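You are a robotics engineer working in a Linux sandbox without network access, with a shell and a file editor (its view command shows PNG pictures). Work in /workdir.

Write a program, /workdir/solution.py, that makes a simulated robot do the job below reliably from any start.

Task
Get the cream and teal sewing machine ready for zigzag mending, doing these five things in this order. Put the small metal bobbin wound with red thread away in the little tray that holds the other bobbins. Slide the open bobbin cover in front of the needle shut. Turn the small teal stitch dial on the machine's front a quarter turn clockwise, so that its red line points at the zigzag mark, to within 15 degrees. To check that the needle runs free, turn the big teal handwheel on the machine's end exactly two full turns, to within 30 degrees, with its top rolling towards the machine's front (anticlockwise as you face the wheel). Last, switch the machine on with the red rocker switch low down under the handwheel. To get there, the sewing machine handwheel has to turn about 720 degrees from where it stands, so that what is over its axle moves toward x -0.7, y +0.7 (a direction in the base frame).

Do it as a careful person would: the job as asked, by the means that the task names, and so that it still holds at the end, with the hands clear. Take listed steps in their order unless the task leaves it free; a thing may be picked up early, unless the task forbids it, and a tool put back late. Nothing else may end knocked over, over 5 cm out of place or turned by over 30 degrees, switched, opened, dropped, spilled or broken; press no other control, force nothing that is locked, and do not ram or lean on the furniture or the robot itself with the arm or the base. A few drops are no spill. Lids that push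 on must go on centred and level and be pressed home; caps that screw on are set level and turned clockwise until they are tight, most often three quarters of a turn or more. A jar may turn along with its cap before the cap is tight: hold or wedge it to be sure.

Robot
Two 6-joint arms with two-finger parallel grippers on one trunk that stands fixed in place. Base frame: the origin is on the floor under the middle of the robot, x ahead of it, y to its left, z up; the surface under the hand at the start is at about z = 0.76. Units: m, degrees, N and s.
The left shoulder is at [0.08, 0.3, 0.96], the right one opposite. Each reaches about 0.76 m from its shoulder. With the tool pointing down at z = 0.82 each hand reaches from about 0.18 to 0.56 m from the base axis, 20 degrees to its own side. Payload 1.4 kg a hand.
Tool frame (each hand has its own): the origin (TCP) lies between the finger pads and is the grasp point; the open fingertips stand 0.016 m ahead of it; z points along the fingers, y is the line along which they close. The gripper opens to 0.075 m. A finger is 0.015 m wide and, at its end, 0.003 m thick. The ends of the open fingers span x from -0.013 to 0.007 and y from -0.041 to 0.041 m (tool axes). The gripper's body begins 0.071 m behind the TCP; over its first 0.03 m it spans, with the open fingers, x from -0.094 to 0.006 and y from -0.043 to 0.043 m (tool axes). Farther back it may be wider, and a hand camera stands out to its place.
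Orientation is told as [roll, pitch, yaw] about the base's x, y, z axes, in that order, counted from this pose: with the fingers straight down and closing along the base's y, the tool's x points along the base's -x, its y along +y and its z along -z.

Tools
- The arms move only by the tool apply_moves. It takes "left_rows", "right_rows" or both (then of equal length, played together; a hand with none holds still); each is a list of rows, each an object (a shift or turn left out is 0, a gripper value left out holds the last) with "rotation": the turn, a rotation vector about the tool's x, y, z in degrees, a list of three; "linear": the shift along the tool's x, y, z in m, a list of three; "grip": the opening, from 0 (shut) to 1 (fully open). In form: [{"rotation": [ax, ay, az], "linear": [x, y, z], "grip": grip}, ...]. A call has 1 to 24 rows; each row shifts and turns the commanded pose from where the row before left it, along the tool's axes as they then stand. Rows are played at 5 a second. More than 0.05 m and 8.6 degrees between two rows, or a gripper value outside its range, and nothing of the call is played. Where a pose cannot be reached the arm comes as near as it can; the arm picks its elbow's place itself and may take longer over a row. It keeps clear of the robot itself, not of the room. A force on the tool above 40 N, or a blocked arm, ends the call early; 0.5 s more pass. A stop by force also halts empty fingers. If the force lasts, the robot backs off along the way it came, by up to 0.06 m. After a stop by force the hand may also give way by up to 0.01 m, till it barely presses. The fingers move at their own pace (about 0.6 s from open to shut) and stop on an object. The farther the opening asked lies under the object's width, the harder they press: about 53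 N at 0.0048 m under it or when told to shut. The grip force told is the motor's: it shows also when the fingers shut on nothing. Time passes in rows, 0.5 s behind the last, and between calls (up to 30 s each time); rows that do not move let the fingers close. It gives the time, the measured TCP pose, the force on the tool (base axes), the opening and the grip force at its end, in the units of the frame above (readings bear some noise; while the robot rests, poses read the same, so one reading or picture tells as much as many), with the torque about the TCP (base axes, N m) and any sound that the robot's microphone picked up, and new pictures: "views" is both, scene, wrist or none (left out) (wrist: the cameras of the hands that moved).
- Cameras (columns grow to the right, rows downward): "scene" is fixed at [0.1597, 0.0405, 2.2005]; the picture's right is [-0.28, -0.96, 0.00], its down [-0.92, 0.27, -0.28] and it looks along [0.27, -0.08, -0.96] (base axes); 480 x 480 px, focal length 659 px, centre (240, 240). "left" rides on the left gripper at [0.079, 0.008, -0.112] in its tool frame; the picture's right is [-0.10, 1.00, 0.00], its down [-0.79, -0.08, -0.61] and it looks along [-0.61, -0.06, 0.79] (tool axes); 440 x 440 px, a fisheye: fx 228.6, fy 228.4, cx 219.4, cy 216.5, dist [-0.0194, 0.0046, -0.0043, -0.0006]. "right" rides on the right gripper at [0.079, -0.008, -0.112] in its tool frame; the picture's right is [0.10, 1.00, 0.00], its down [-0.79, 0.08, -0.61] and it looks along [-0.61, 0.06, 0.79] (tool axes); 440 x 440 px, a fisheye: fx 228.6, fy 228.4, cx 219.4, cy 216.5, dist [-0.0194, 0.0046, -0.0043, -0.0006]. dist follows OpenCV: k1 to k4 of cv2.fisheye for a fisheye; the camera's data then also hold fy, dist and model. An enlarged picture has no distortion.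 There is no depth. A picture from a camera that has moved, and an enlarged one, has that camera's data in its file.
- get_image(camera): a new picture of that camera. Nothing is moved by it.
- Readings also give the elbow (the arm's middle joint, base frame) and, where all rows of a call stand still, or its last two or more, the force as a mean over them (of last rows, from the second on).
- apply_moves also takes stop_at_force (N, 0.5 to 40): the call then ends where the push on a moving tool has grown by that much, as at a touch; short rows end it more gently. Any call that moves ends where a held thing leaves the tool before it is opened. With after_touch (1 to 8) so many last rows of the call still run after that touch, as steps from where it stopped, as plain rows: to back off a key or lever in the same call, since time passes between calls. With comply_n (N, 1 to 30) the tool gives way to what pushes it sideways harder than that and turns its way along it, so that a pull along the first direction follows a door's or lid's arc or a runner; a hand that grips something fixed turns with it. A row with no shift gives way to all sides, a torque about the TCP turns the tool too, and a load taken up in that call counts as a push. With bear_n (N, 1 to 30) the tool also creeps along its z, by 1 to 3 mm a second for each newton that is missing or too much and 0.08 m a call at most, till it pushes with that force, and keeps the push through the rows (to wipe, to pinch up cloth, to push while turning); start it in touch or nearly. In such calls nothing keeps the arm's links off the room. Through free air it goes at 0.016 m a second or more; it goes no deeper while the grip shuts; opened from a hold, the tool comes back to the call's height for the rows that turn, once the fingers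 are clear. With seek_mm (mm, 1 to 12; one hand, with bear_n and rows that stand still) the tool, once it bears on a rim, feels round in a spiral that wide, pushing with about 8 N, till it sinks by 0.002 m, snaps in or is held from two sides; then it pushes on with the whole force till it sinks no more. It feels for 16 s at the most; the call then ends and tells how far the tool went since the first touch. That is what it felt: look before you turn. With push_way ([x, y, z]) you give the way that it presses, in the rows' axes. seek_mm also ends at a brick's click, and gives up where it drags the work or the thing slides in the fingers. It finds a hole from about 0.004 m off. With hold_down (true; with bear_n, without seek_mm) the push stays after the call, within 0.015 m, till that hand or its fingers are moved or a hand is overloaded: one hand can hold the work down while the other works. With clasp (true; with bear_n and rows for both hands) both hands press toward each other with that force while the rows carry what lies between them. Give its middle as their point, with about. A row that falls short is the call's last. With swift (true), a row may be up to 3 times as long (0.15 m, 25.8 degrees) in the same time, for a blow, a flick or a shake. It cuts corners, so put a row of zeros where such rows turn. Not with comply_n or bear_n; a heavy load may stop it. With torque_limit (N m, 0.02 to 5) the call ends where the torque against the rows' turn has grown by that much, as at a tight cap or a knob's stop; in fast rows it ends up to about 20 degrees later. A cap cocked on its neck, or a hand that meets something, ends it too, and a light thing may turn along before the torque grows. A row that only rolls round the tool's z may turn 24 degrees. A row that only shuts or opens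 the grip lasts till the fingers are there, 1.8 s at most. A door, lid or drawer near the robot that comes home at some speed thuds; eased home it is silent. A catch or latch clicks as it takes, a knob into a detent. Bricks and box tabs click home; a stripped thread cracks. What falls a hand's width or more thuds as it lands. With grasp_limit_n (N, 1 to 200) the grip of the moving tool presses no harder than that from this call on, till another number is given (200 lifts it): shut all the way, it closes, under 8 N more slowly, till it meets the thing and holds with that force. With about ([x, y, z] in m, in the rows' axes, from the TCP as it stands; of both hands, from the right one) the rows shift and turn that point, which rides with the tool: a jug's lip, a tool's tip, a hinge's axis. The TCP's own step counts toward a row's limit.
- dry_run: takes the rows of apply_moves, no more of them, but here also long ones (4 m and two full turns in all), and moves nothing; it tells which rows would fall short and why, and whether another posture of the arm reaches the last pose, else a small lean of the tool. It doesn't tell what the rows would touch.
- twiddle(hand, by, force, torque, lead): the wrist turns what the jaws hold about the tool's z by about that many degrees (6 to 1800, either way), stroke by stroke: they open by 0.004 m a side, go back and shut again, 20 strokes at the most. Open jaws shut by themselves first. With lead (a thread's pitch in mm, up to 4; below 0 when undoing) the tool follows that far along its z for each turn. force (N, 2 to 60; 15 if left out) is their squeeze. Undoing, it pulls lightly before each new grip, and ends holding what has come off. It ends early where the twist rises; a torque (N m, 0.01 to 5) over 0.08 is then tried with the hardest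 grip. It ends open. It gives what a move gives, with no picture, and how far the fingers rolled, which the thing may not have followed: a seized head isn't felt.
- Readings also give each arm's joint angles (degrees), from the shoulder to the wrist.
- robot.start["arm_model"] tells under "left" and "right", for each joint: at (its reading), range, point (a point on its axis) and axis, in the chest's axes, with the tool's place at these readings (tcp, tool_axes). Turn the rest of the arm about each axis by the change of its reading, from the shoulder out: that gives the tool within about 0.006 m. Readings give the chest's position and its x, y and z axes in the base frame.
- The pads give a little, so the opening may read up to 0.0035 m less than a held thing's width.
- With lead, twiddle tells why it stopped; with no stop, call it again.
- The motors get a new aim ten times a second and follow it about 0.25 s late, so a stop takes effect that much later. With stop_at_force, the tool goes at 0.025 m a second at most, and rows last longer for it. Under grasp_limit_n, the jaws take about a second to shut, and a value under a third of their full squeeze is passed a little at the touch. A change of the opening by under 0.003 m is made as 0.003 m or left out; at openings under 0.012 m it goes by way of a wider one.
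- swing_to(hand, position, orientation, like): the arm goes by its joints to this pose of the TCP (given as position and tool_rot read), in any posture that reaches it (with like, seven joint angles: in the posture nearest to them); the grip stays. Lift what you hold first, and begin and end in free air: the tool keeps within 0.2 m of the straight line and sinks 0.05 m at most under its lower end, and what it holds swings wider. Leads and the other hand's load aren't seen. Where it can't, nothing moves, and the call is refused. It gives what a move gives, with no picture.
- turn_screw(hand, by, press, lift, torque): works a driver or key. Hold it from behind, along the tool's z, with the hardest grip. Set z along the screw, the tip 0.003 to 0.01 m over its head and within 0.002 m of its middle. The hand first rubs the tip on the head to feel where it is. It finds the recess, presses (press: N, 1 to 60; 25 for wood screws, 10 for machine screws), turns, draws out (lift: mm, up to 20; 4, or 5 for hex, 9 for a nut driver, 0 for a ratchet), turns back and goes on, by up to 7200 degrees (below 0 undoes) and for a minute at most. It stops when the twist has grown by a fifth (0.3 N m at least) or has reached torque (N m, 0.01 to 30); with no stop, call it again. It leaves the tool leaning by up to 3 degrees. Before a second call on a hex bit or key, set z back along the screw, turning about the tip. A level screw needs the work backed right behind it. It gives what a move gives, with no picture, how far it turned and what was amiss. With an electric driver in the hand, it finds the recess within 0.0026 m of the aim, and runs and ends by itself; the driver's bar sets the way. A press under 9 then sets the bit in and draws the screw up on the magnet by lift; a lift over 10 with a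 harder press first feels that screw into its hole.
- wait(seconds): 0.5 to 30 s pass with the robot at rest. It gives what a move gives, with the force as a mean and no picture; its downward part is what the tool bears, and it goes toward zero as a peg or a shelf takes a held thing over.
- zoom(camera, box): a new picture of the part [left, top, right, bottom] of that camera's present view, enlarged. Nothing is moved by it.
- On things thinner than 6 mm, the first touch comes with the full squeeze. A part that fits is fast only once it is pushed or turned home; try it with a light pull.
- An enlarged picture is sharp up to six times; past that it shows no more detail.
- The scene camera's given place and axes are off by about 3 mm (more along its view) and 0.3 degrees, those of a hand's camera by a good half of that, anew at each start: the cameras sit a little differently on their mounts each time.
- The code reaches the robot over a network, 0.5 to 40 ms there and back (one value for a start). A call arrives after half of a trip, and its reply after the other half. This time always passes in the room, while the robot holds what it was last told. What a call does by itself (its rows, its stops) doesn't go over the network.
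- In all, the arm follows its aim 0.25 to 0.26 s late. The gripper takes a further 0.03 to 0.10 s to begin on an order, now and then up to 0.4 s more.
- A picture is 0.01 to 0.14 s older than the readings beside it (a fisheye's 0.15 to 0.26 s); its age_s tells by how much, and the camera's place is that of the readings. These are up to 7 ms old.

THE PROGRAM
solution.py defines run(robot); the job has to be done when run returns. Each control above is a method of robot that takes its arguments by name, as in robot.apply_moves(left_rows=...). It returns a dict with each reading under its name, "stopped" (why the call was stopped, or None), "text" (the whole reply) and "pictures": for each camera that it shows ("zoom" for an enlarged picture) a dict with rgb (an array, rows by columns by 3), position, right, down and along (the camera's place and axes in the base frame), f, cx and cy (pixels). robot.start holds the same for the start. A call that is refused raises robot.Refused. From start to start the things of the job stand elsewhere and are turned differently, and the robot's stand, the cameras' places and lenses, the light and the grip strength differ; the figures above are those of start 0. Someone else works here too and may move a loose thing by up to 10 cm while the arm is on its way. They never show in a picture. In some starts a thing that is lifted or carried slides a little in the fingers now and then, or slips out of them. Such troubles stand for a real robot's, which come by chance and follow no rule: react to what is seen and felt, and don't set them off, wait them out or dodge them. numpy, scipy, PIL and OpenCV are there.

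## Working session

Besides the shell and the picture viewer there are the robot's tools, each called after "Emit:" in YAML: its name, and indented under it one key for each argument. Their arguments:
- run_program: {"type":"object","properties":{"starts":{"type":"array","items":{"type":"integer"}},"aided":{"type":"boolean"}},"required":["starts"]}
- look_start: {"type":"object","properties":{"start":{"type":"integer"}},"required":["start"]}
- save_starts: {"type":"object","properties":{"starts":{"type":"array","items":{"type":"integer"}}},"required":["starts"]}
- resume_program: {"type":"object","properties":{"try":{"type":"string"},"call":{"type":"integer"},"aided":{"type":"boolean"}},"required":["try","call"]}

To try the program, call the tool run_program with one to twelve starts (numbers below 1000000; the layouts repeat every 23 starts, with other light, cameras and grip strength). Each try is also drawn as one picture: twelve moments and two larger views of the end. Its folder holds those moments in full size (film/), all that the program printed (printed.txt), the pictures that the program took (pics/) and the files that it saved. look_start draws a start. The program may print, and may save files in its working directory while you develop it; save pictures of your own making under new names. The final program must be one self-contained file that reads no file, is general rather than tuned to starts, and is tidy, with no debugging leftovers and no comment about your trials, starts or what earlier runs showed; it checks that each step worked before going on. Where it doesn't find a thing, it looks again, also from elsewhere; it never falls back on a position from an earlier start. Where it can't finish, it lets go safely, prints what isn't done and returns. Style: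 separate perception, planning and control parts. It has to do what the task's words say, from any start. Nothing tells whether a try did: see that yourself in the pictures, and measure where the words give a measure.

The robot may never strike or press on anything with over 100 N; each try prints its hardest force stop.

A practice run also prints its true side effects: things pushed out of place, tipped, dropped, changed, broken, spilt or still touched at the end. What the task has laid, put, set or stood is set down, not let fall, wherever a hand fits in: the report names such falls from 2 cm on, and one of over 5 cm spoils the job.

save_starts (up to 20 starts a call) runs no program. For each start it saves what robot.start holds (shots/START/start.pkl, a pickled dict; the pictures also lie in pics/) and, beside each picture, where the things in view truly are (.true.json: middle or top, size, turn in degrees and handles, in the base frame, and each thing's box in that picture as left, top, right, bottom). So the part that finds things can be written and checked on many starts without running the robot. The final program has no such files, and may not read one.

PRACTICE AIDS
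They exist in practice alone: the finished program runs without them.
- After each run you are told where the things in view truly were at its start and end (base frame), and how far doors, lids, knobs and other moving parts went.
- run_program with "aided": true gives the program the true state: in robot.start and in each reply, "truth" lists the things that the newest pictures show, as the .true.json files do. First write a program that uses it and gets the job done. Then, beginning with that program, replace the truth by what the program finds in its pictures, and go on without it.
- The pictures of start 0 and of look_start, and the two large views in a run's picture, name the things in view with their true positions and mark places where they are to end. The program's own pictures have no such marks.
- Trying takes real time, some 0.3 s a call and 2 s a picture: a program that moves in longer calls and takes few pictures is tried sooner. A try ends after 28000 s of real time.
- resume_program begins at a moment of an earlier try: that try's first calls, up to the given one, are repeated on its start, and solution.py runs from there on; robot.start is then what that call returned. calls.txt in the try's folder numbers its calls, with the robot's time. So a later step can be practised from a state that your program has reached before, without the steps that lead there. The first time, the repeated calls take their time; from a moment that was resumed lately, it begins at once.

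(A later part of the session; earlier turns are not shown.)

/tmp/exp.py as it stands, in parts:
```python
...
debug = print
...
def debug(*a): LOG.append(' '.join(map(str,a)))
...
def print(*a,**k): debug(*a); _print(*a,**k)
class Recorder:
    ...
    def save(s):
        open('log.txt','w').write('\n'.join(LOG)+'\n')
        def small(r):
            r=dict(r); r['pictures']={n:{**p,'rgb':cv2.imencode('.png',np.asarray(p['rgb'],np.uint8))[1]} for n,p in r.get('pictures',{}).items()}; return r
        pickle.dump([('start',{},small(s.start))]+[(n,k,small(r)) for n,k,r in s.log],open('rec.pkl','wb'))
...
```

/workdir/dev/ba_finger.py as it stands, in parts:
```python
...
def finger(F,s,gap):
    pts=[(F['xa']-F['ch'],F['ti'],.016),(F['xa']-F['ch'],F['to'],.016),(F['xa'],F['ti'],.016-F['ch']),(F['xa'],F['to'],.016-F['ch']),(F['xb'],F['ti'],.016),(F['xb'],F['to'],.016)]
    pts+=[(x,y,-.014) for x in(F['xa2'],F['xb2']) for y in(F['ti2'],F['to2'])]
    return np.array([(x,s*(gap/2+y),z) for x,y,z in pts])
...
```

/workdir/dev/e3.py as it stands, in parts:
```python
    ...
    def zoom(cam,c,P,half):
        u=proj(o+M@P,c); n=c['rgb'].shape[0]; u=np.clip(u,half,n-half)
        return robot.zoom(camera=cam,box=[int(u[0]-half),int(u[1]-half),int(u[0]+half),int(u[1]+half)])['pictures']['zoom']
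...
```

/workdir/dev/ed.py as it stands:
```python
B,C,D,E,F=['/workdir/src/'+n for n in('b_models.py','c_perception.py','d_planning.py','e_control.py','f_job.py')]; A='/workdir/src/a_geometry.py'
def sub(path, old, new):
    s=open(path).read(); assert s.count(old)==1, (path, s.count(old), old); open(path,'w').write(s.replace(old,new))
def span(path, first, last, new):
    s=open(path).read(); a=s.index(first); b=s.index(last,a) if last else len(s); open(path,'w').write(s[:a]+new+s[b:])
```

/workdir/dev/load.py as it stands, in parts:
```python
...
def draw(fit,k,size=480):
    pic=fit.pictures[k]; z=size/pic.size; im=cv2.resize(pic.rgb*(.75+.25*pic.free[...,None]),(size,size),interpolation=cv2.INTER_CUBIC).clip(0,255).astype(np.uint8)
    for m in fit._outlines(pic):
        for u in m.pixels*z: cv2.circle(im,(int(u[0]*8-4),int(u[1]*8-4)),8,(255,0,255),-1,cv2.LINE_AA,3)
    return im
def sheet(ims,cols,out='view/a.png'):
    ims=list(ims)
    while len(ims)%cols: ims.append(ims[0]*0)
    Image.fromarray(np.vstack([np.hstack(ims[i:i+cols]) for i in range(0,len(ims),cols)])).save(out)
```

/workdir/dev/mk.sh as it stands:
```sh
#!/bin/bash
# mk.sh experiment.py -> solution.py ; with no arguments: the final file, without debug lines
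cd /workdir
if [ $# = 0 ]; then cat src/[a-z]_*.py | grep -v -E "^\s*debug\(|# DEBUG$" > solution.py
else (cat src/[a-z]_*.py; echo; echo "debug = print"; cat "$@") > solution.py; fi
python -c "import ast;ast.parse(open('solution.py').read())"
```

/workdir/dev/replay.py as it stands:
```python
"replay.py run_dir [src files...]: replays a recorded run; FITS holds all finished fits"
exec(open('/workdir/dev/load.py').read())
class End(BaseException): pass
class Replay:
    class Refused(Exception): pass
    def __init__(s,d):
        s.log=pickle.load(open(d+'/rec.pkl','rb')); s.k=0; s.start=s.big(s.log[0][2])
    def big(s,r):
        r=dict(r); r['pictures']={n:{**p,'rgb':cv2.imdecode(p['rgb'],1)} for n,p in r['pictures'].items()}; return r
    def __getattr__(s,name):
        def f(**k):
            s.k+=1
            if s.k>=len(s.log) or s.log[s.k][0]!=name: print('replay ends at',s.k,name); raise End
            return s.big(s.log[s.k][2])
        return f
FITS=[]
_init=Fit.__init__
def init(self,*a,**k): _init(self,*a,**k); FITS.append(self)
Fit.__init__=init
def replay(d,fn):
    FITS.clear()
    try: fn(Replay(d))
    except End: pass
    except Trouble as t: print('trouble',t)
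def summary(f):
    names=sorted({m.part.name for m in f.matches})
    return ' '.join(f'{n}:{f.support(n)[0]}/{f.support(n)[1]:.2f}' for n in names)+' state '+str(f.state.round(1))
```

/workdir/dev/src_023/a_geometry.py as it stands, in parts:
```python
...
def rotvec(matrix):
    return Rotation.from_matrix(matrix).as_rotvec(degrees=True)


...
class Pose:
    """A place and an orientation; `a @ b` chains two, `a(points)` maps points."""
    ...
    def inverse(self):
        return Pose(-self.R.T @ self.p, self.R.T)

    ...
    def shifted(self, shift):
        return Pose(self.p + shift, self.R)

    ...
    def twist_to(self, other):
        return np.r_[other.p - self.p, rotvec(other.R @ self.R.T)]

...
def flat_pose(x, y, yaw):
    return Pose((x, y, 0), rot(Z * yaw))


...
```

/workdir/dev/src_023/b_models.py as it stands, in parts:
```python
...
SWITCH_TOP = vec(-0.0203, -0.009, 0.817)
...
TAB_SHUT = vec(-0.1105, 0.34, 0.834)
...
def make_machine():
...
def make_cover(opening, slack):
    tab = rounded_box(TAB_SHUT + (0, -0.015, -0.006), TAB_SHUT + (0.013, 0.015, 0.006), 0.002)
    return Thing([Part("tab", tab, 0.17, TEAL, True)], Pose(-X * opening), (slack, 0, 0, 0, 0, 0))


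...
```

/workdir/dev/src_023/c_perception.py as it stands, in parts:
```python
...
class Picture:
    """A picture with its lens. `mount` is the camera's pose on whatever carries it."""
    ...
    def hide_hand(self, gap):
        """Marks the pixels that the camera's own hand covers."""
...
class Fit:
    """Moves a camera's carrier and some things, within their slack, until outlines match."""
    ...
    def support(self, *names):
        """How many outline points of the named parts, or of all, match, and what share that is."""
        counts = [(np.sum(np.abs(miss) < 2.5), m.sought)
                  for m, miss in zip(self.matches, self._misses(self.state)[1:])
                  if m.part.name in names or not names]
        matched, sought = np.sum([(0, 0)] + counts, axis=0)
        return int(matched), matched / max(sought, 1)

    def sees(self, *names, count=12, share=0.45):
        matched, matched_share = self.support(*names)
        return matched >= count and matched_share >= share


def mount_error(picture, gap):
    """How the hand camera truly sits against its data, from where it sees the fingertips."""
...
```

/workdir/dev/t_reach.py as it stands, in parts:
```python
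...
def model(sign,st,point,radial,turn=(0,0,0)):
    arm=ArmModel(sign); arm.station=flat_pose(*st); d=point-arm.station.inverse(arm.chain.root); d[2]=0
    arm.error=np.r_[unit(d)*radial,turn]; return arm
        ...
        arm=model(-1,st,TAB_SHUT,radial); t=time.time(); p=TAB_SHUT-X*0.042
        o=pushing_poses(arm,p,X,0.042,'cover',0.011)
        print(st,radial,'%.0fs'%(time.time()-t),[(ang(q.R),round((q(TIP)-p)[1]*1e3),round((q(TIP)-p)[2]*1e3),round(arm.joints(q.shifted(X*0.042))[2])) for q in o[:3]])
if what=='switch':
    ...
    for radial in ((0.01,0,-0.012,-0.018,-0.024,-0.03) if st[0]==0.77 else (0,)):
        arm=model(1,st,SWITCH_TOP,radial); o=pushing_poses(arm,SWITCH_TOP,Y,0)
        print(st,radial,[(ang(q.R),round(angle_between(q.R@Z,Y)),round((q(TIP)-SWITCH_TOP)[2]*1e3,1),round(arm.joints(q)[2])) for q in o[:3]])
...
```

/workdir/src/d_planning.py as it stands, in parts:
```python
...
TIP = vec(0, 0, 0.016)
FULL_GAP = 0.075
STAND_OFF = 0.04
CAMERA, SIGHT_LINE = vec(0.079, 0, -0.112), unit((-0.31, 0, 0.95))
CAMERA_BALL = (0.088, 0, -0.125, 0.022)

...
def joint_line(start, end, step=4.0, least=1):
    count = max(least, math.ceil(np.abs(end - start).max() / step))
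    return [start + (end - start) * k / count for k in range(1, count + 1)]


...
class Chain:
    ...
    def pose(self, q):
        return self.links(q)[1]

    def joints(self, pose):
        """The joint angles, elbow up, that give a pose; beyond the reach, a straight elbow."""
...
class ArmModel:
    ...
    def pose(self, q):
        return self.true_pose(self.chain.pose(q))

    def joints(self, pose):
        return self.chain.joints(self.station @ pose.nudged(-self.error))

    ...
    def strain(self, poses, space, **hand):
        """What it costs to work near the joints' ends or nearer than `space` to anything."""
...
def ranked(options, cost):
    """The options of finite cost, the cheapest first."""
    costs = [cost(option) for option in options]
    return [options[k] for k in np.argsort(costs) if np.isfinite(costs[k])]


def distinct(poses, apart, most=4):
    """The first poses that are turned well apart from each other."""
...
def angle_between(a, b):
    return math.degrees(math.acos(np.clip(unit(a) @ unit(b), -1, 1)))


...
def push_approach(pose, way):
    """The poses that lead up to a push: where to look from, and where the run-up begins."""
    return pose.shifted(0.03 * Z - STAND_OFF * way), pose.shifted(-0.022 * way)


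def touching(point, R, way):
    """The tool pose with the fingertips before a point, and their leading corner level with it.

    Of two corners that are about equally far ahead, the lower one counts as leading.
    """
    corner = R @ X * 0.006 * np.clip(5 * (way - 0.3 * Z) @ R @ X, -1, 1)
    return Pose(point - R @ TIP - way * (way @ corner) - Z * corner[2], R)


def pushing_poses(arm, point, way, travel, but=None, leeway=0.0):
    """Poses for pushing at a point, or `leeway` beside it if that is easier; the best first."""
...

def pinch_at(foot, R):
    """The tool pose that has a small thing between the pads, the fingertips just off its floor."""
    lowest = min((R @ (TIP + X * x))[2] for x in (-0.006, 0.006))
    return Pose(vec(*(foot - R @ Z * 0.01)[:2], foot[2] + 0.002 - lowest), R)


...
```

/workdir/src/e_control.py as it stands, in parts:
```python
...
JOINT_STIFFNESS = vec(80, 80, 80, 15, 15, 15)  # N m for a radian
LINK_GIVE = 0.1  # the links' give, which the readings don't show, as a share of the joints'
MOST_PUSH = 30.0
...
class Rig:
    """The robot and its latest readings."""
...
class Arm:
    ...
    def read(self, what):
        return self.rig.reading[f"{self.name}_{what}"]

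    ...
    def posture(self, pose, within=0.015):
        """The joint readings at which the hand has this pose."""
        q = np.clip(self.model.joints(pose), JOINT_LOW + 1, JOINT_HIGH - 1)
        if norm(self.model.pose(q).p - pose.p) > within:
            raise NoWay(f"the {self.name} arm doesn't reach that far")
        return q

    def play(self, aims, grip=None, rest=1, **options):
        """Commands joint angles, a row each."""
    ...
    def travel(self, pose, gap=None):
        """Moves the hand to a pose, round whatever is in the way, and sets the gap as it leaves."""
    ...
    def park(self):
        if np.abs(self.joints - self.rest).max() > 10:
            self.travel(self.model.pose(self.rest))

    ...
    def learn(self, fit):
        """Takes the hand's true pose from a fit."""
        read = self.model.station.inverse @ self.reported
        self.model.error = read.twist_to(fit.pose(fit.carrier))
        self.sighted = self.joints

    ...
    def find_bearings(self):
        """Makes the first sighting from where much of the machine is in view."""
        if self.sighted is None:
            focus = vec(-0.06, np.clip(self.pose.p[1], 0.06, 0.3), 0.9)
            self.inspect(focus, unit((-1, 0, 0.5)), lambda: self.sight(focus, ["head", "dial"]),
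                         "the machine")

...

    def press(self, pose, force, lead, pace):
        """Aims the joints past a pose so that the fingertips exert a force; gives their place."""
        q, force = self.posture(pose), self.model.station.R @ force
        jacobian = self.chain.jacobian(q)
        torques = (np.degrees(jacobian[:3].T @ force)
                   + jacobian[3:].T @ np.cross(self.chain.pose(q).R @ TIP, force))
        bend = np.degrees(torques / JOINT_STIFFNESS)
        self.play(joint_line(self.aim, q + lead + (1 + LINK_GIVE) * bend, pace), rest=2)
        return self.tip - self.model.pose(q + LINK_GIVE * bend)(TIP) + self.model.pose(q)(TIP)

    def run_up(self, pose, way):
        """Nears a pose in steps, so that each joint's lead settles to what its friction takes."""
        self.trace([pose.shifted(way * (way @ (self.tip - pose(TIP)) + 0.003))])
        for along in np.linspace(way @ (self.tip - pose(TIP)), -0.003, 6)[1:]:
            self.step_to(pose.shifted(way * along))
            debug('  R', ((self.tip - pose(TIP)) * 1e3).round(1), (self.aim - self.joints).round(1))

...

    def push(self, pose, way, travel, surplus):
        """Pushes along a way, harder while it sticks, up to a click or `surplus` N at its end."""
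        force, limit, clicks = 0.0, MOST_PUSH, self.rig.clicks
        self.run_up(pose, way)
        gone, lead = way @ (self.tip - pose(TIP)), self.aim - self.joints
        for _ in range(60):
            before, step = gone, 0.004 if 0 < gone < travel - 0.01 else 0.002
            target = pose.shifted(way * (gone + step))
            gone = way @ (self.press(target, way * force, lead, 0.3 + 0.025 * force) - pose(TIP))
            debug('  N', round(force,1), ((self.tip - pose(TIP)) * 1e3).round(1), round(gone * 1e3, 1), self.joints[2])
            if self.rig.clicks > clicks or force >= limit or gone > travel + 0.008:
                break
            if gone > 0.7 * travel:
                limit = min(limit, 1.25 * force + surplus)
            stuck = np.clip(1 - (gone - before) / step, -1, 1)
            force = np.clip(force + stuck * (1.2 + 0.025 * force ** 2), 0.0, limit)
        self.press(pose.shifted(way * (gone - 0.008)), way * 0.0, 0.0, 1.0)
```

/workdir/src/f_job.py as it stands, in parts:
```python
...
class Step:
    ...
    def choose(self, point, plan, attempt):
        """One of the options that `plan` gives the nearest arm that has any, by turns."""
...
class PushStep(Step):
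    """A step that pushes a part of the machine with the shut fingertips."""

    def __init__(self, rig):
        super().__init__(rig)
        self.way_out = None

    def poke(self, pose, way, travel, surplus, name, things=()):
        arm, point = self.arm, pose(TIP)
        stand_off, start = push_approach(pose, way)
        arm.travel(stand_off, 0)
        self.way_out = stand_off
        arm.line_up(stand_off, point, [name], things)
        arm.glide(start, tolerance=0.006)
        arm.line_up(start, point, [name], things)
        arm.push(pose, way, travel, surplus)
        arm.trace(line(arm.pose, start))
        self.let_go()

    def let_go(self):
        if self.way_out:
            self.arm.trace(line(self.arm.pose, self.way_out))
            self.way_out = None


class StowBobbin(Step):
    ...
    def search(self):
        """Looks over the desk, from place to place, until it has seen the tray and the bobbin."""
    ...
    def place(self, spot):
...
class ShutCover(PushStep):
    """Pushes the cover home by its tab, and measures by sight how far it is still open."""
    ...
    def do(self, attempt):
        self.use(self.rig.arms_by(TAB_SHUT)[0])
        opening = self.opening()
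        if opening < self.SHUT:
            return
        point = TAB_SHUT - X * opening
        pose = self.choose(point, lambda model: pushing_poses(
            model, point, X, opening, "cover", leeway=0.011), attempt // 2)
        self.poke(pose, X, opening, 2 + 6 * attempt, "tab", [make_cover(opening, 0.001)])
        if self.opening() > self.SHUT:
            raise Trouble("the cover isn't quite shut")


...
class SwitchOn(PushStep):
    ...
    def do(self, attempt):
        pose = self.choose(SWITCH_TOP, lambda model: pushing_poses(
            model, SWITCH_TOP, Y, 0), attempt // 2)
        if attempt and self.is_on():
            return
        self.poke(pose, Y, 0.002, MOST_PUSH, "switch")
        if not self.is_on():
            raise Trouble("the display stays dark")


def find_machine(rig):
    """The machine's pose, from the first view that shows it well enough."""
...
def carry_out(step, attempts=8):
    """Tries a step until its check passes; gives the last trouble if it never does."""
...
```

```bash
cd /workdir; cat dev/x_rec.py dev/load.py dev/r3.py; ls runs/029_start870 | head -20; ls runs/029_start870/pics | head -50
```

```text
import pickle
np.set_printoptions(precision=4, suppress=True, linewidth=160)
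LOG=[]
def debug(*a): LOG.append(' '.join(map(str,a)))
_print=print
def print(*a,**k): debug(*a); _print(*a,**k)
class Recorder:
    def __init__(s,robot): s._r=robot; s.start=robot.start; s.Refused=robot.Refused; s.log=[]
    def __getattr__(s,name):
        def f(**k):
            r=getattr(s._r,name)(**k); s.log.append((name,k,r))
            if r.get('stopped'): print('STOP',len(s.log),r['stopped'])
            if name=='apply_moves' and r.get('heard'): debug('HEARD',len(s.log),r['heard'])
            return r
        return f
    def save(s):
        open('log.txt','w').write('\n'.join(LOG)+'\n')
        def small(r):
            r=dict(r); r['pictures']={n:{**p,'rgb':cv2.imencode('.png',np.asarray(p['rgb'],np.uint8))[1]} for n,p in r.get('pictures',{}).items()}; return r
        pickle.dump([('start',{},small(s.start))]+[(n,k,small(r)) for n,k,r in s.log],open('rec.pkl','wb'))
main=run
def run(robot):
    import traceback
    rec=Recorder(robot)
    global debug
    debug=lambda *a: LOG.append('%4d '%len(rec.log)+' '.join(map(str,a)))
    try: main(rec)
    except Exception: print(traceback.format_exc()[-900:])
    finally: rec.save()
import glob,pickle,json,sys,time
debug=print
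for f in sorted(glob.glob('/workdir/src/[a-z]_*.py')): exec(compile(open(f).read(),f,'exec'))
from PIL import Image
np.set_printoptions(precision=4,suppress=True,linewidth=160)
def true_station(T):
    w=[t for t in T if 'handwheel' in t['name']][0]
    ym=unit(-np.array(w['axis']));xm=np.cross(ym,[0,0,1])
    return Pose(np.array(w['pivot'])*[1,1,0],np.array([xm,ym,[0,0,1]]).T)
def draw(fit,k,size=480):
    pic=fit.pictures[k]; z=size/pic.size; im=cv2.resize(pic.rgb*(.75+.25*pic.free[...,None]),(size,size),interpolation=cv2.INTER_CUBIC).clip(0,255).astype(np.uint8)
    for m in fit._outlines(pic):
        for u in m.pixels*z: cv2.circle(im,(int(u[0]*8-4),int(u[1]*8-4)),8,(255,0,255),-1,cv2.LINE_AA,3)
    return im
def sheet(ims,cols,out='view/a.png'):
    ims=list(ims)
    while len(ims)%cols: ims.append(ims[0]*0)
    Image.fromarray(np.vstack([np.hstack(ims[i:i+cols]) for i in range(0,len(ims),cols)])).save(out)
"r3.py run_dir last_call [calls to draw...] : replays with the run's own solution.py"
import sys
src=open(sys.argv[1]+'/solution.py').read().split('\nimport pickle\n')[0]
exec(open('/workdir/dev/load.py').read().replace("for f in sorted","exec(src)\nfor f in [] and sorted"))
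exec(open('/workdir/dev/replay.py').read().replace("exec(open('/workdir/dev/load.py').read())",""))
import io,contextlib
R=Replay(sys.argv[1]); R.log=R.log[:int(sys.argv[2].split(':')[-1])+1]; lo=int(sys.argv[2].split(':')[0]) if ':' in sys.argv[2] else 0; _i=Fit.__init__
def init2(self,*a,**k): _i(self,*a,**k); self.call=R.k
Fit.__init__=init2
with contextlib.redirect_stdout(io.StringIO()):
    try: run(R)
    except End: pass
last={}
for k,f in enumerate(FITS):
    if any(f.carrier.slack[3:]) and f.call>=lo: last[f.call]=f
print('replayed',R.k,'of',len(R.log))
if len(sys.argv)<4:
    for c,f in last.items(): print(c,R.log[c-2][2].get('clock'),summary(f))
ims=[]
for k in sys.argv[3:]: ims+=[draw(last[int(k)],j,440) for j in range(len(last[int(k)].pictures))]
if ims: sheet(ims,4)
calls.txt
film
film.png
log.txt
pics
printed.txt
rec.pkl
solution.py
000_left.json
000_left.png
000_right.json
000_right.png
000_scene.json
000_scene.png
009_left.json
009_left.png
010_zoom.json
010_zoom.png
016_left.json
016_left.png
017_zoom.json
017_zoom.png
021_left.json
021_left.png
022_zoom.json
022_zoom.png
028_left.json
028_left.png
029_zoom.json
029_zoom.png
070_left.json
070_left.png
071_zoom.json
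071_zoom.png
074_left.json
074_left.png
075_zoom.json
075_zoom.png
079_left.json
079_left.png
080_zoom.json
080_zoom.png
086_left.json
086_left.png
087_zoom.json
087_zoom.png
114_left.json
114_left.png
115_zoom.json
115_zoom.png
118_left.json
118_left.png
119_zoom.json
119_zoom.png
123_left.json
123_left.png
124_zoom.json
124_zoom.png
```

```bash
cd /workdir; python dev/r3.py runs/029_start870 24 17 23; cat dev/t_err.py; sed -n 45,55p runs/029_start870/calls.txt | cut -c1-200
```

```text
replayed 25 of 25
"t_err.py run_dir lo:hi x y yaw : true minus read hand pose in the base frame at each sighting"
import sys
src=open(sys.argv[1]+'/solution.py').read().split('\nimport pickle\n')[0]
exec(open('/workdir/dev/load.py').read().replace("for f in sorted","exec(src)\nfor f in [] and sorted"))
exec(open('/workdir/dev/replay.py').read().replace("exec(open('/workdir/dev/load.py').read())",""))
import io,contextlib
lo,hi=map(int,sys.argv[2].split(':')); S=flat_pose(*map(float,sys.argv[3:6]))
R=Replay(sys.argv[1]); R.log=R.log[:hi+1]; out=[]; rows=[]
_l=Arm.learn
def learn(self,fit):
    _l(self,fit)
    if R.k>lo:
        true=S@self.pose; t=self.reported.twist_to(true); rad=unit(true(TIP)-self.chain.root)
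        rows.append((self.name,self.joints,self.reported.p,self.reported.R,true.p,true.R))
        out.append(f"{R.k} {self.name} q {self.joints.round(0)} err {(t[:3]*1e3).round(1)} {t[3:].round(1)} radial {rad@(true(TIP)-self.reported(TIP))*1e3:.1f} dist {norm(true(TIP)-self.chain.root)*1e3:.0f}")
    globals()['ST']=self.model.station
Arm.learn=learn
with contextlib.redirect_stdout(io.StringIO()):
    try: run(R)
    except End: pass
print('\n'.join(out)); print('station',ST.p,ST.yaw)
pickle.dump(rows,open(sys.argv[1]+'/sights.pkl','wb'))
45 78.5 s apply_moves
46 80.7 s apply_moves
47 82.6 s apply_moves
48 83.9 s apply_moves
49 85.4 s apply_moves
50 88.3 s apply_moves
51 90.2 s apply_moves
52 91.8 s apply_moves
53 95.5 s apply_moves
54 96.8 s wait
55 96.8 s get_image
```

View /workdir/view/a.png

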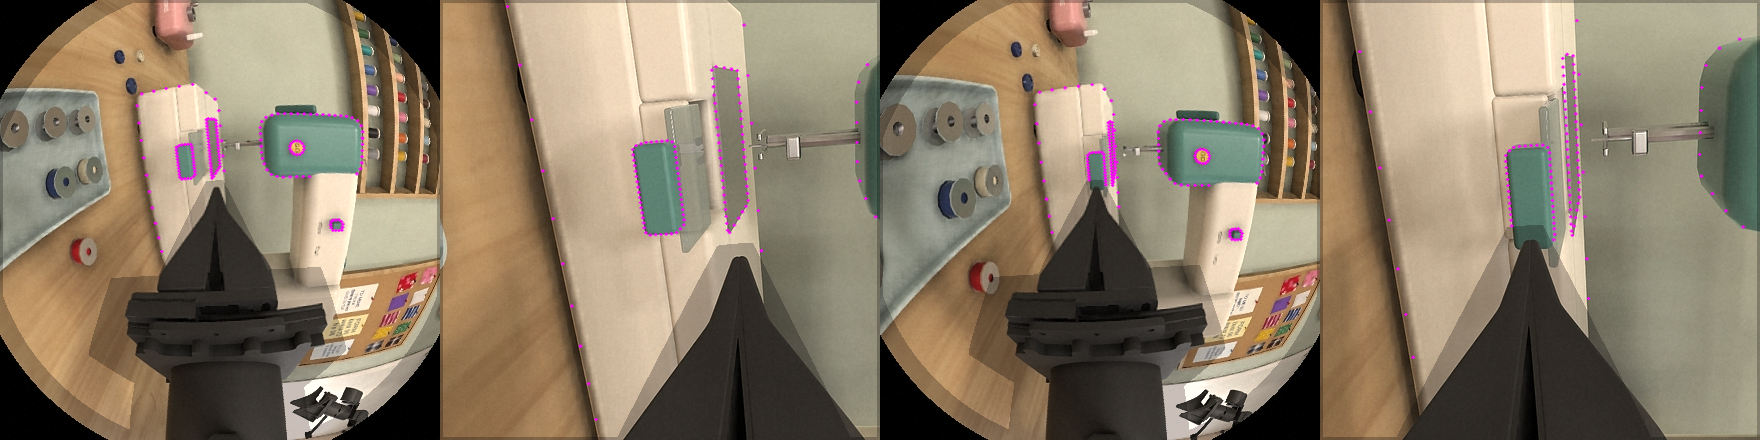

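```bash
cd /workdir; cp solution.py dev/sol_029.py; cat > solution.py <<'E'
def run(robot):
    robot.get_image(camera="left")
    robot.zoom(camera="left", box=[160,130,280,250])
E
cat runs/029_start870/printed.txt | tail -5
```

```text
Trying to slide the bobbin cover shut: the cover isn't quite shut.
Trying to slide the bobbin cover shut: the cover isn't quite shut.
Trying to slide the bobbin cover shut: the left arm doesn't reach that far.
Trying to slide the bobbin cover shut: the cover isn't quite shut.
```

Emit:
resume_program:
  try: "029_start870"
  call: 49
  aided: true

```text
start 870: the program ran to its end; ended at 85 s after 2 calls; force stops 0; side effects: sewer cover is still touched; picture: runs/030_start870/film.png
truly, at the start (base frame, m): bobbin middle [0.699, 0.214, 0.766], turned -37.0 degrees; bobbin tray top [0.735, 0.283, 0.763], turned 135.0 degrees; sewing machine bobbin cover middle [0.801, 0.175, 0.837], slid to 0.042 (shut 0.0, open 0.042); sewing machine stitch dial middle [0.634, -0.059, 0.96], turned to 0.0 degrees (shut 0.0, open 180.0); sewing machine handwheel middle [0.642, -0.164, 1.0], turned to -0.0 degrees (shut 0.0, open 360.0); sewing machine power switch middle [0.633, -0.145, 0.805], turned to -7.0 degrees (shut -7.0, open 7.0); pin cushion middle [0.42, -0.219, 0.78]; folded top middle [0.578, -0.34, 0.836], turned -129.0 degrees; folded shirt middle [0.573, -0.343, 0.813], turned -128.0 degrees; folded jeans middle [0.573, -0.338, 0.78], turned -130.0 degrees; thread spool middle [0.348, -0.093, 0.786], turned 135.0 degrees; thread spool middle [0.397, -0.072, 0.786], turned 135.0 degrees; thread spool middle [0.419, -0.023, 0.786], turned 135.0 degrees; bobbin middle [0.685, 0.305, 0.77], turned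 45.0 degrees; sewing desk right top drawer middle [0.484, -0.102, 0.623], slid to 0.0 (shut 0.0, open 0.343); bobbin middle [0.713, 0.333, 0.77], turned 45.0 degrees
truly, at the end (base frame, m): bobbin middle [0.699, 0.214, 0.766], turned -37.0 degrees; bobbin tray top [0.735, 0.283, 0.763], turned 135.0 degrees; sewing machine bobbin cover middle [0.827, 0.149, 0.837], slid to 0.0053 (shut 0.0, open 0.042); sewing machine stitch dial middle [0.634, -0.059, 0.96], turned to 0.0 degrees (shut 0.0, open 180.0); sewing machine handwheel middle [0.642, -0.164, 1.0], turned to 0.0 degrees (shut 0.0, open 360.0); sewing machine power switch middle [0.633, -0.145, 0.805], turned to -7.0 degrees (shut -7.0, open 7.0); bobbin middle [0.757, 0.233, 0.77], turned 45.0 degrees; bobbin middle [0.786, 0.261, 0.77], turned 45.0 degrees; bobbin middle [0.733, 0.257, 0.77], turned 45.0 degrees; sewing machine needle bar middle [0.883, 0.091, 0.892], slid to 0.0 (shut 0.0, open 0.011); sewing machine start button middle [0.849, 0.124, 0.95], slid to -0.0 (shut 0.0, open 0.002); coat button middle [0.89, 0.216, 0.762], turned 135.0 degrees; bobbin middle [0.762, 0.285, 0.77], turned 45.0 degrees; bobbin tray middle [0.735, 0.283, 0.766], turned 135.0 degrees; sewing machine presser foot middle [0.895, 0.081, 0.89], slid to 0.0119 (shut 0.0, open 0.012); coat button middle [0.896, 0.257, 0.762], turned 135.0 degrees
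truly, parts that move: sewing machine bobbin cover slides from 0 (shut) to 42 (open) mm: 42 at the start, 5.3 to 42 on the way, 5.3 at the end; sewing machine stitch dial turns from 0 (shut) to 180 (open) degrees: 0 at the start, 0 to 0 on the way, 0 at the end; sewing machine handwheel turns from 0 (shut) to 360 (open) degrees: -0 at the start, -0 to -0 on the way, 0 at the end; sewing machine power switch turns from -7 (shut) to 7 (open) degrees: -7 at the start, -7 to -7 on the way, -7 at the end; sewing desk right top drawer slides from 0 (shut) to 343 (open) mm: 0 at the start, 0 to 0 on the way, 0 at the end; sewing machine speed slider slides from 0 (shut) to 50 (open) mm: 0 at the start, 0 to 0 on the way, 0 at the end; sewing machine start button slides from 0 (shut) to 2 (open) mm: -0 at the start, -0 to -0 on the way, -0 at the end; sewing machine presser foot slides from 0 (shut) to 12 (open) mm: 12 at the start, 11.9 to 12 on the way, 11.9 at the end
```

```bash
cd /workdir; ls runs/030_start870/pics | tail; python -c "
from PIL import Image
import glob
f=sorted(glob.glob('runs/030_start870/pics/*.png'))[-2:]
ims=[Image.open(x).convert('RGB').resize((660,660)) for x in f]
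o=Image.new('RGB',(1320,660)); [o.paste(im,(660*i,0)) for i,im in enumerate(ims)]; o.save('view/a.png')"
```

```text
064_left.json
064_left.png
065_zoom.json
065_zoom.png
```

View /workdir/view/a.png

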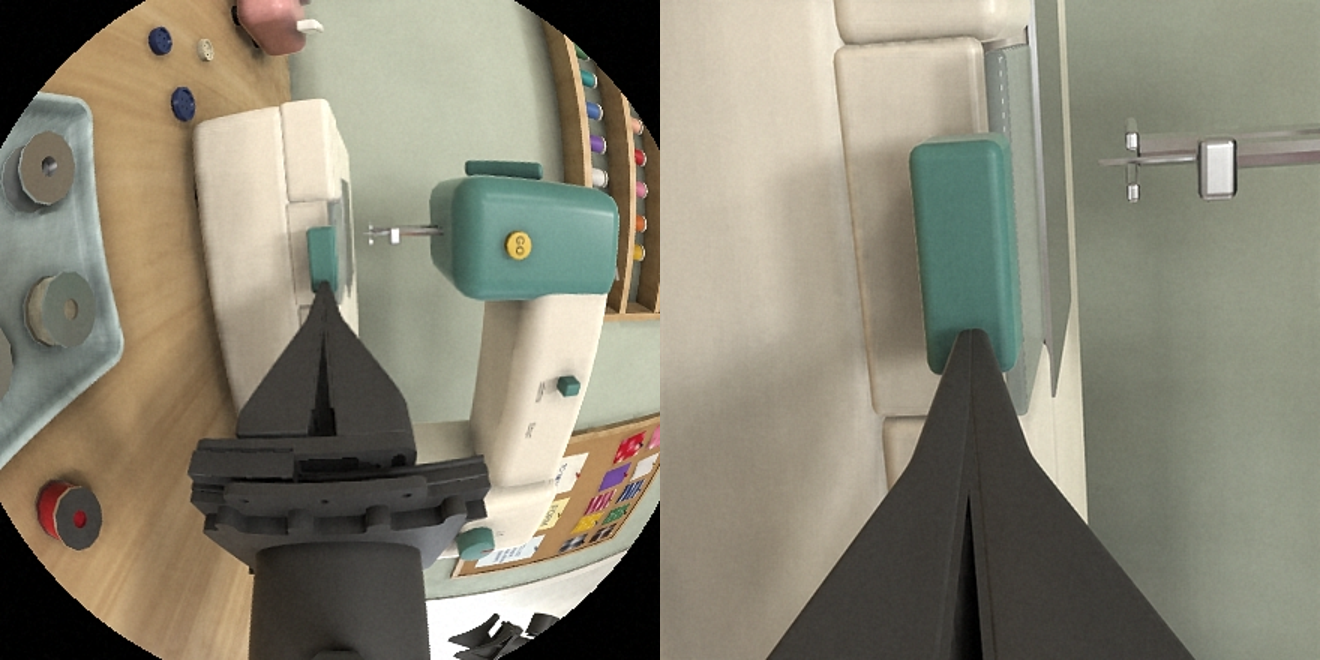

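```bash
cd /workdir; python dev/t_err.py runs/029_start870 5:196 0.651 -0.156 -45; cat runs/030_start870/pics/064_left.json | head -c 900; echo; sed -n 1,80p src/c_perception.py
```

```text
8 left q [ 12.  58.  73. -23.  59.  80.] err [-13.2   3.2  13.1] [-0.5 -3.9  0.1] radial -13.7 dist 664
13 left q [ 15.  68.  50.   5.  89. -90.] err [-9.8  2.4 13.4] [-0.6 -3.5 -0.2] radial -11.3 dist 720
17 left q [  4.  67.  80. -48.  65. -93.] err [-14.1   0.2  17.4] [ 0.2 -3.6 -0.4] radial -16.2 dist 694
23 left q [  5.  76.  69. -47.  65. -92.] err [-14.5   4.8  17.2] [ 0.1 -3.5 -0.7] radial -17.9 dist 717
56 left q [ 15.  69.  49.   5.  90. -89.] err [-10.1   2.7  13.5] [-0.5 -3.5 -0.3] radial -11.7 dist 723
60 left q [ 15.  68.  53.   4.  90. -90.] err [-9.5  1.8 13. ] [-0.5 -3.3 -0.3] radial -11.1 dist 717
64 left q [  6.  72.  67. -41.  67. -92.] err [-15.1   0.9  16.6] [ 0.  -3.6 -0.3] radial -17.0 dist 723
70 left q [  7.  82.  54. -37.  68. -92.] err [-15.4   4.9  16.5] [-0.  -3.6 -0.4] radial -18.6 dist 746
93 left q [ 15.  69.  49.   5.  90. -89.] err [-10.3   2.9  13.2] [-0.6 -3.5 -0.3] radial -11.9 dist 723
97 left q [ 15.  68.  52.   4.  90. -90.] err [-9.3  2.4 12.5] [-0.6 -3.4 -0.3] radial -10.9 dist 719
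101 left q [  5.  72.  65. -37.  60. -78.] err [-14.8   0.5  16.1] [ 0.2 -3.6 -0.3] radial -16.7 dist 724
107 left q [  6.  83.  50. -34.  61. -77.] err [-14.4   5.7  16.1] [-0.  -3.7 -1.1] radial -17.7 dist 748
126 left q [ 15.  69.  49.   5.  90. -89.] err [-10.1   2.2  13.3] [-0.6 -3.5 -0.2] radial -11.5 dist 722
130 left q [  5.  72.  65. -37.  60. -78.] err [-14.7   0.6  16.3] [ 0.2 -3.6 -0.4] radial -16.6 dist 724
135 left q [  6.  82.  51. -34.  61. -78.] err [-13.7   4.9  15.9] [-0.2 -3.9 -1. ] radial -17.0 dist 748
159 left q [ 15.  68.  50.   5.  90. -89.] err [-9.6  2.3 13.3] [-0.6 -3.5 -0.2] radial -11.1 dist 721
163 left q [ 15.  67.  54.   3.  90. -90.] err [-9.9 -0.4 12.4] [-0.6 -3.5 -0.4] radial -10.9 dist 717
167 left q [ 10.  70.  69. -41.  80. -76.] err [-14.2   0.1  15.8] [-0.2 -3.6 -0.4] radial -15.9 dist 723
174 left q [ 11.  81.  55. -37.  81. -75.] err [-14.3   3.5  15.9] [-0.3 -3.9 -0.1] radial -17.3 dist 747
195 left q [ 15.  68.  50.   5.  89. -90.] err [-10.2   2.9  13.2] [-0.6 -3.5 -0.2] radial -11.7 dist 721
station [ 0.6529 -0.164   0.    ] -44.856208325766836
{"position": [0.748, 0.2798, 0.8395], "right": [0.0867, -0.1287, 0.9879], "down": [-0.9185, -0.3945, 0.0292], "along": [0.3859, -0.9098, -0.1524], "f": 228.6, "cx": 219.4, "cy": 216.5, "fy": 228.4, "dist": [-0.0194, 0.0046, -0.0043, -0.0006], "model": "fisheye", "age_s": 0.235}
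# --------------------------------------------------------------------------------------
# Perception
# --------------------------------------------------------------------------------------

def colour_gains(data):
    """Gains that take out a camera's colour cast, from a picture that shows the wooden desk."""
    rgb = cv2.GaussianBlur(np.asarray(data["rgb"], np.float32), (0, 0), 1.5)
    wood = rgb[(np.abs(tint(rgb) + 0.14) < 0.11) & (blueness(rgb) < -0.14)]
    if len(wood) < 2000:
        return np.ones(3)
    return WOOD / np.median(wood / (wood[:, 1:2] + 1e-6), axis=0)


class Picture:
    """A picture with its lens. `mount` is the camera's pose on whatever carries it."""

    def __init__(self, data, gains=1.0, carrier=None, grain=1.0):
        self.grain = grain
        self.rgb = (np.asarray(data["rgb"]) * gains).astype(np.float32)
        self.size = self.rgb.shape[0]
        axes = np.array([data["right"], data["down"], data["along"]]).T
        pose = Pose(data["position"], Rotation.from_matrix(axes).as_matrix())
        self.mount = pose if carrier is None else carrier.inverse @ pose
        self.focal = vec(data["f"], data.get("fy", data["f"]))
        self.centre = vec(data["cx"], data["cy"])
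        self.dist = data["dist"] if data.get("model") == "fisheye" else None
        self.free = np.zeros((self.size, self.size), np.uint8)
        self.free[3:-3, 3:-3] = 1
        if self.dist is not None:
            rows, columns = np.indices(self.free.shape)
            self.free[np.hypot(columns - self.centre[0], rows - self.centre[1])
                      > 1.01 * self.focal[0]] = 0

    def _bend(self, angle):
        return angle * (1 + sum(k * angle ** (2 * i + 2) for i, k in enumerate(self.dist)))

    def project(self, points):
        """Pixels of points given in the camera's axes."""
        if self.dist is None:
            return self.centre + self.focal * points[..., :2] / np.maximum(points[..., 2:], 1e-3)
        radius = np.linalg.norm(points[..., :2], axis=-1, keepdims=True) + 1e-12
        angle = np.minimum(np.arctan2(radius, points[..., 2:]), 1.5)
        return self.centre + self.focal * points[..., :2] / radius * self._bend(angle)

    def ray(self, pixel):
        plane = (pixel - self.centre) / self.focal
        if self.dist is None:
            return unit([*plane, 1])
        angles = np.linspace(0, 1.4, 200)
        angle = np.interp(norm(plane), self._bend(angles), angles)
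        return vec(*(plane / (norm(plane) + 1e-12) * math.sin(angle)), math.cos(angle))

    def sample(self, pixels, image=None):
        grid = (np.clip(pixels, -9, self.size + 9) - 0.5).astype(np.float32)
        return cv2.remap(self.rgb if image is None else image, grid[..., 0], grid[..., 1],
                         cv2.INTER_LINEAR, borderMode=cv2.BORDER_REPLICATE)

    def shows(self, pixels):
        index = np.clip(pixels, 0, self.size - 1).astype(int)
        return self.free[index[..., 1], index[..., 0]] > 0

    def hide_hand(self, gap):
        """Marks the pixels that the camera's own hand covers."""
        covered = np.zeros_like(self.free)
        share = np.linspace(0, 1, 6)[:, None, None, None]
        for hull in hand_hulls(gap):
            points = (hull[:, None] * share + hull[None] * (1 - share)).reshape(-1, 3)
            points = self.mount.inverse(points)
            pixels = np.clip(self.project(points[points[:, 2] > 0.005]), -3000, 3000)
            cv2.fillConvexPoly(covered, cv2.convexHull(pixels.astype(np.int32)), 1)
        self.free[cv2.dilate(covered, np.ones((5, 5), np.uint8)) > 0] = 0

    def colours_at(self, carrier, points):
        """Colours of a 2-D array of points, and which of them are in view."""
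        pixels = self.project((carrier @ self.mount).inverse(points))
        return self.sample(pixels), self.shows(pixels)

    def box_round(self, carrier, point, half):
        """A square of the picture round a point, for enlarging."""
        pixel = self.project((carrier @ self.mount).inverse(point))
```

```bash
cd /workdir; cat > dev/t_tip.py <<'E'
exec(open('/workdir/dev/load.py').read())
rec=pickle.load(open('runs/029_start870/rec.pkl','rb'))
def dec(r): return {n:{**p,'rgb':cv2.imdecode(p['rgb'],1)} for n,p in r['pictures'].items()}
class R0:
    start={**rec[0][2],'pictures':dec(rec[0][2])}
rig=Rig(R0); arm=rig.arms[0]
rows=pickle.load(open('runs/029_start870/sights.pkl','rb'))
S=flat_pose(0.651,-0.156,-45); arm.model.station=S
n,q,rp,rR,tp,tR=rows[3]
arm.model.error=(S.inverse@Pose(rp,rR)).twist_to(S.inverse@Pose(tp,tR))
rig.reading=rec[49][2]
print('believed tip',(arm.tip-TAB_SHUT)*1e3, arm.joints)
view=[]
for f,g in(('064_left',1.0),('065_zoom',1.5)):
    d=json.load(open(f'runs/030_start870/pics/{f}.json')); d['rgb']=np.array(Image.open(f'runs/030_start870/pics/{f}.png').convert('RGB'))
    p=Picture(d,rig.gains['left'],arm.reported,g); p.mount=arm.mount_error@p.mount; p.hide_hand(arm.gap); view.append(p)
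cover=make_cover(0.0053,0.001)
fit=Fit(view,arm.carrier,[make_machine(),cover]); fit.search(30); print(fit.sees('tab'),fit.support(),fit.state)
arm.learn(fit); print('seen tip',(arm.tip-TAB_SHUT)*1e3, fit.pose(cover).p*1e3, arm.model.error*[1e3,1e3,1e3,1,1,1])
for x in(-0.0058,0.0041): print((arm.pose(TIP+X*x)-TAB_SHUT)*1e3)
sheet([draw(fit,k,600) for k in(0,1)],2)
E
python dev/t_tip.py
```

```text
believed tip [ 0.6839 -9.8493 -0.0495] [  9.9  92.7  33.  -27.4  71.2 -91.2]
True (194, np.float64(0.766798418972332)) [-0.7    -0.1568 -0.0503 -0.0325 -0.0431  0.1686 -2.5626]
seen tip [ -6.3579 -11.2624  -0.5206] [-7.8626  0.      0.    ] [-20.6498  -8.4349  16.7108   2.4755  -2.5322  -0.0636]
[ -4.7301 -16.8293  -0.5371]
[-7.5087 -7.3272 -0.5089]
```

```bash
cd /workdir; cat > /tmp/e.py <<'E'
exec(open('/workdir/dev/ed.py').read())
span(D,'def touching(point, R, way):','def pinch_at(', '''class Push(Pose):
    """The tool pose with a fingertip before a point, and its leading corner level with it.

    Of two corners that are about equally far ahead, the lower one counts as leading. The shut
    hand pushes with both fingers; the open one reaches a little farther with its lower finger.
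    """

    def __init__(self, point, R, way, gap):
        self.gap, self.fingertip = gap, TIP - Y * np.sign(R[2, 1]) * 0.52 * gap
        corner = R @ X * 0.006 * np.clip(5 * (way - 0.3 * Z) @ R @ X, -1, 1)
        super().__init__(point - R @ self.fingertip - way * (way @ corner) - Z * corner[2], R)


def pushes(arm, point, way, travel, but=None, leeway=0.0, gaps=(0.0,)):
    """Ways to push at a point, or `leeway` beside it if that is easier; the best first."""
    def cost(push):
        slant, aside = angle_between(way, push.R @ Z), abs(across @ (push(push.fingertip) - point))
        if slant > 66 or push.gap and abs(push.R[2, 1]) < 0.8:
            return np.inf
        stages = [*push_approach(push, way), push, push.shifted(way * travel)]
        return (slant + 500 * aside + 100 * push.gap
                + arm.strain(stages, 0.025, gap=push.gap, tips=False, but=but))

    heading, across = round(math.degrees(math.atan2(way[1], way[0]))), np.cross(Z, way)
    turns = itertools.product(range(heading - 65, heading + 66, 5), range(0, 51, 5),
                              range(-105, 106, 15))
    options = [Push(point + across * shift, R, way, gap) for R in itertools.starmap(aimed, turns)
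               for shift in {-leeway, 0.0, leeway} for gap in gaps]
    return distinct(ranked(options, cost), 15)


''')
sub(D,'STAND_OFF = 0.04\n','STAND_OFF = 0.04\nOVERRUN = 0.012  # how far a push may go past where its end is believed to be\n')
span(E,'    def press(self, pose','    def run_up(', '''    def press(self, pose, fingertip, force, lead, pace):
        """Aims the joints past a pose so that a fingertip exerts a force; gives its true place."""
        q, force = self.posture(pose), self.model.station.R @ force
        jacobian = self.chain.jacobian(q)
        torques = (np.degrees(jacobian[:3].T @ force)
                   + jacobian[3:].T @ np.cross(self.chain.pose(q).R @ fingertip, force))
        bend = np.degrees(torques / JOINT_STIFFNESS)
        self.play(joint_line(self.aim, q + lead + (1 + LINK_GIVE) * bend, pace), rest=2)
        give = self.model.pose(q + LINK_GIVE * bend)(fingertip) - self.model.pose(q)(fingertip)
        return self.pose(fingertip) - give

''')
span(E,'    def push(self, pose',None,'''    def push(self, push, way, travel, surplus):
        """Pushes along a way, harder while it sticks, up to a click or `surplus` N at its end."""
        force, limit, clicks, tip = 0.0, MOST_PUSH, self.rig.clicks, push.fingertip
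        self.run_up(push, way)
        gone, lead = way @ (self.pose(tip) - push(tip)), self.aim - self.joints
        for _ in range(60):
            before, step = gone, 0.004 if 0 < gone < travel - 0.01 else 0.002
            target, pace = push.shifted(way * (gone + step)), 0.3 + 0.025 * force
            gone = way @ (self.press(target, tip, way * force, lead, pace) - push(tip))
            debug('  N', round(force,1), ((self.pose(tip) - push(tip)) * 1e3).round(1), round(gone * 1e3, 1), self.joints[2])
            if self.rig.clicks > clicks or force >= limit or gone > travel + OVERRUN:
                break
            if gone > 0.7 * travel:
                limit = min(limit, 1.25 * force + surplus)
            stuck = np.clip(1 - (gone - before) / step, -1, 1)
            force = np.clip(force + stuck * (1.2 + 0.025 * force ** 2), 0.0, limit)
        self.press(push.shifted(way * (gone - 0.008)), tip, way * 0.0, 0.0, 1.0)
''')
sub(F,'"""A step that pushes a part of the machine with the shut fingertips."""','"""A step that pushes a part of the machine with the fingertips."""')
sub(F,'''    def poke(self, pose, way, travel, surplus, name, things=()):
        arm, point = self.arm, pose(TIP)
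        stand_off, start = push_approach(pose, way)
        arm.travel(stand_off, 0)''','''    def poke(self, push, way, travel, surplus, name, things=()):
        arm, point = self.arm, push(push.fingertip)
        stand_off, start = push_approach(push, way)
        debug(' poke', push.gap, rotvec(push.R).round(), ((point - TAB_SHUT) * 1e3).round(1))
        arm.travel(stand_off, push.gap)''')
sub(F,'arm.push(pose, way, travel, surplus)','arm.push(push, way, travel, surplus)')
sub(F,'''        pose = self.choose(point, lambda model: pushing_poses(
            model, point, X, opening, "cover", leeway=0.011), attempt // 2)
        self.poke(pose, X, opening, 2 + 6 * attempt, "tab", [make_cover(opening, 0.001)])''','''        push = self.choose(point, lambda model: pushes(
            model, point, X, opening + OVERRUN, "cover", leeway=0.011, gaps=(0.0, FULL_GAP)),
            attempt // 2)
        self.poke(push, X, opening, 4 + 4 * attempt, "tab", [make_cover(opening, 0.001)])''')
sub(F,'''        pose = self.choose(SWITCH_TOP, lambda model: pushing_poses(
            model, SWITCH_TOP, Y, 0), attempt // 2)''','''        push = self.choose(SWITCH_TOP, lambda model: pushes(model, SWITCH_TOP, Y, 0.004),
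                           attempt // 2)''')
sub(F,'self.poke(pose, Y,','self.poke(push, Y,')
E
python /tmp/e.py; sed -i "s/o=pushing_poses(arm,p,X,0.042,'cover',0.011)/o=pushes(arm,p,X,0.042+OVERRUN,'cover',0.011,(0.0,FULL_GAP))/; s/round((q(TIP)-p)\[1\]\*1e3),round((q(TIP)-p)\[2\]\*1e3)/q.gap,round((q(q.fingertip)-p)[1]*1e3),round((q(q.fingertip)-p)[2]*1e3)/; s/pushing_poses(arm,SWITCH_TOP,Y,0)/pushes(arm,SWITCH_TOP,Y,0.004)/" dev/t_reach.py; python dev/t_reach.py cover
```

```text
(0.651, -0.156, -45) 0.01 5s [((5, 5, 75), 0.0, -11, 0, 52), ((10, 10, 90), 0.0, 0, 0, 51), ((5, 0, 105), 0.075, 0, 1, 51)]
(0.651, -0.156, -45) 0 5s [((10, 10, 90), 0.0, -11, 0, 49), ((10, 5, 75), 0.0, -11, -1, 48), ((5, 0, 105), 0.075, -11, 1, 49)]
(0.651, -0.156, -45) -0.012 4s [((15, 0, 90), 0.075, -11, 0, 45), ((10, 0, 105), 0.075, -11, 2, 43), ((15, 10, 75), 0.0, -11, -2, 42)]
(0.651, -0.156, -45) -0.018 3s [((15, 0, 105), 0.075, -11, 2, 40), ((20, 0, 90), 0.075, -11, 0, 41), ((40, 0, -75), 0.075, -11, 2, 41)]
(0.651, -0.156, -45) -0.024 3s [((50, 5, -105), 0.075, -11, -2, 37)]
(0.651, -0.156, -45) -0.03 3s []
(0.58, -0.226, -45) 0 8s [((0, 5, 75), 0.0, 0, 0, 72), ((0, 5, 90), 0.0, 0, 0, 71), ((0, 0, 60), 0.075, 0, 2, 68)]
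(0.77, -0.05, 0) 0 12s [((5, 10, 75), 0.0, 0, 0, 110), ((0, 15, -60), 0.0, 0, 0, 111), ((0, 15, 60), 0.0, 0, 0, 111)]
(0.62, 0, 0) 0 10s [((-5, 20, -45), 0.0, 0, -2, 145), ((0, 25, -60), 0.0, 0, -1, 144), ((5, 25, -30), 0.0, 0, -2, 144)]
```

```bash
cd /workdir; cat > dev/x11.py <<'E'

def run(robot):
    rig=Rig(robot); station=find_machine(rig)
    for arm in rig.arms: arm.model.station=station
    rig.arms[1].park(); rig.arms[0].find_bearings(); carry_out(ShutCover(rig))
    for arm in rig.arms: arm.park()
E
dev/mk.sh dev/x11.py dev/x_rec.py
```

```text
(no output)
```

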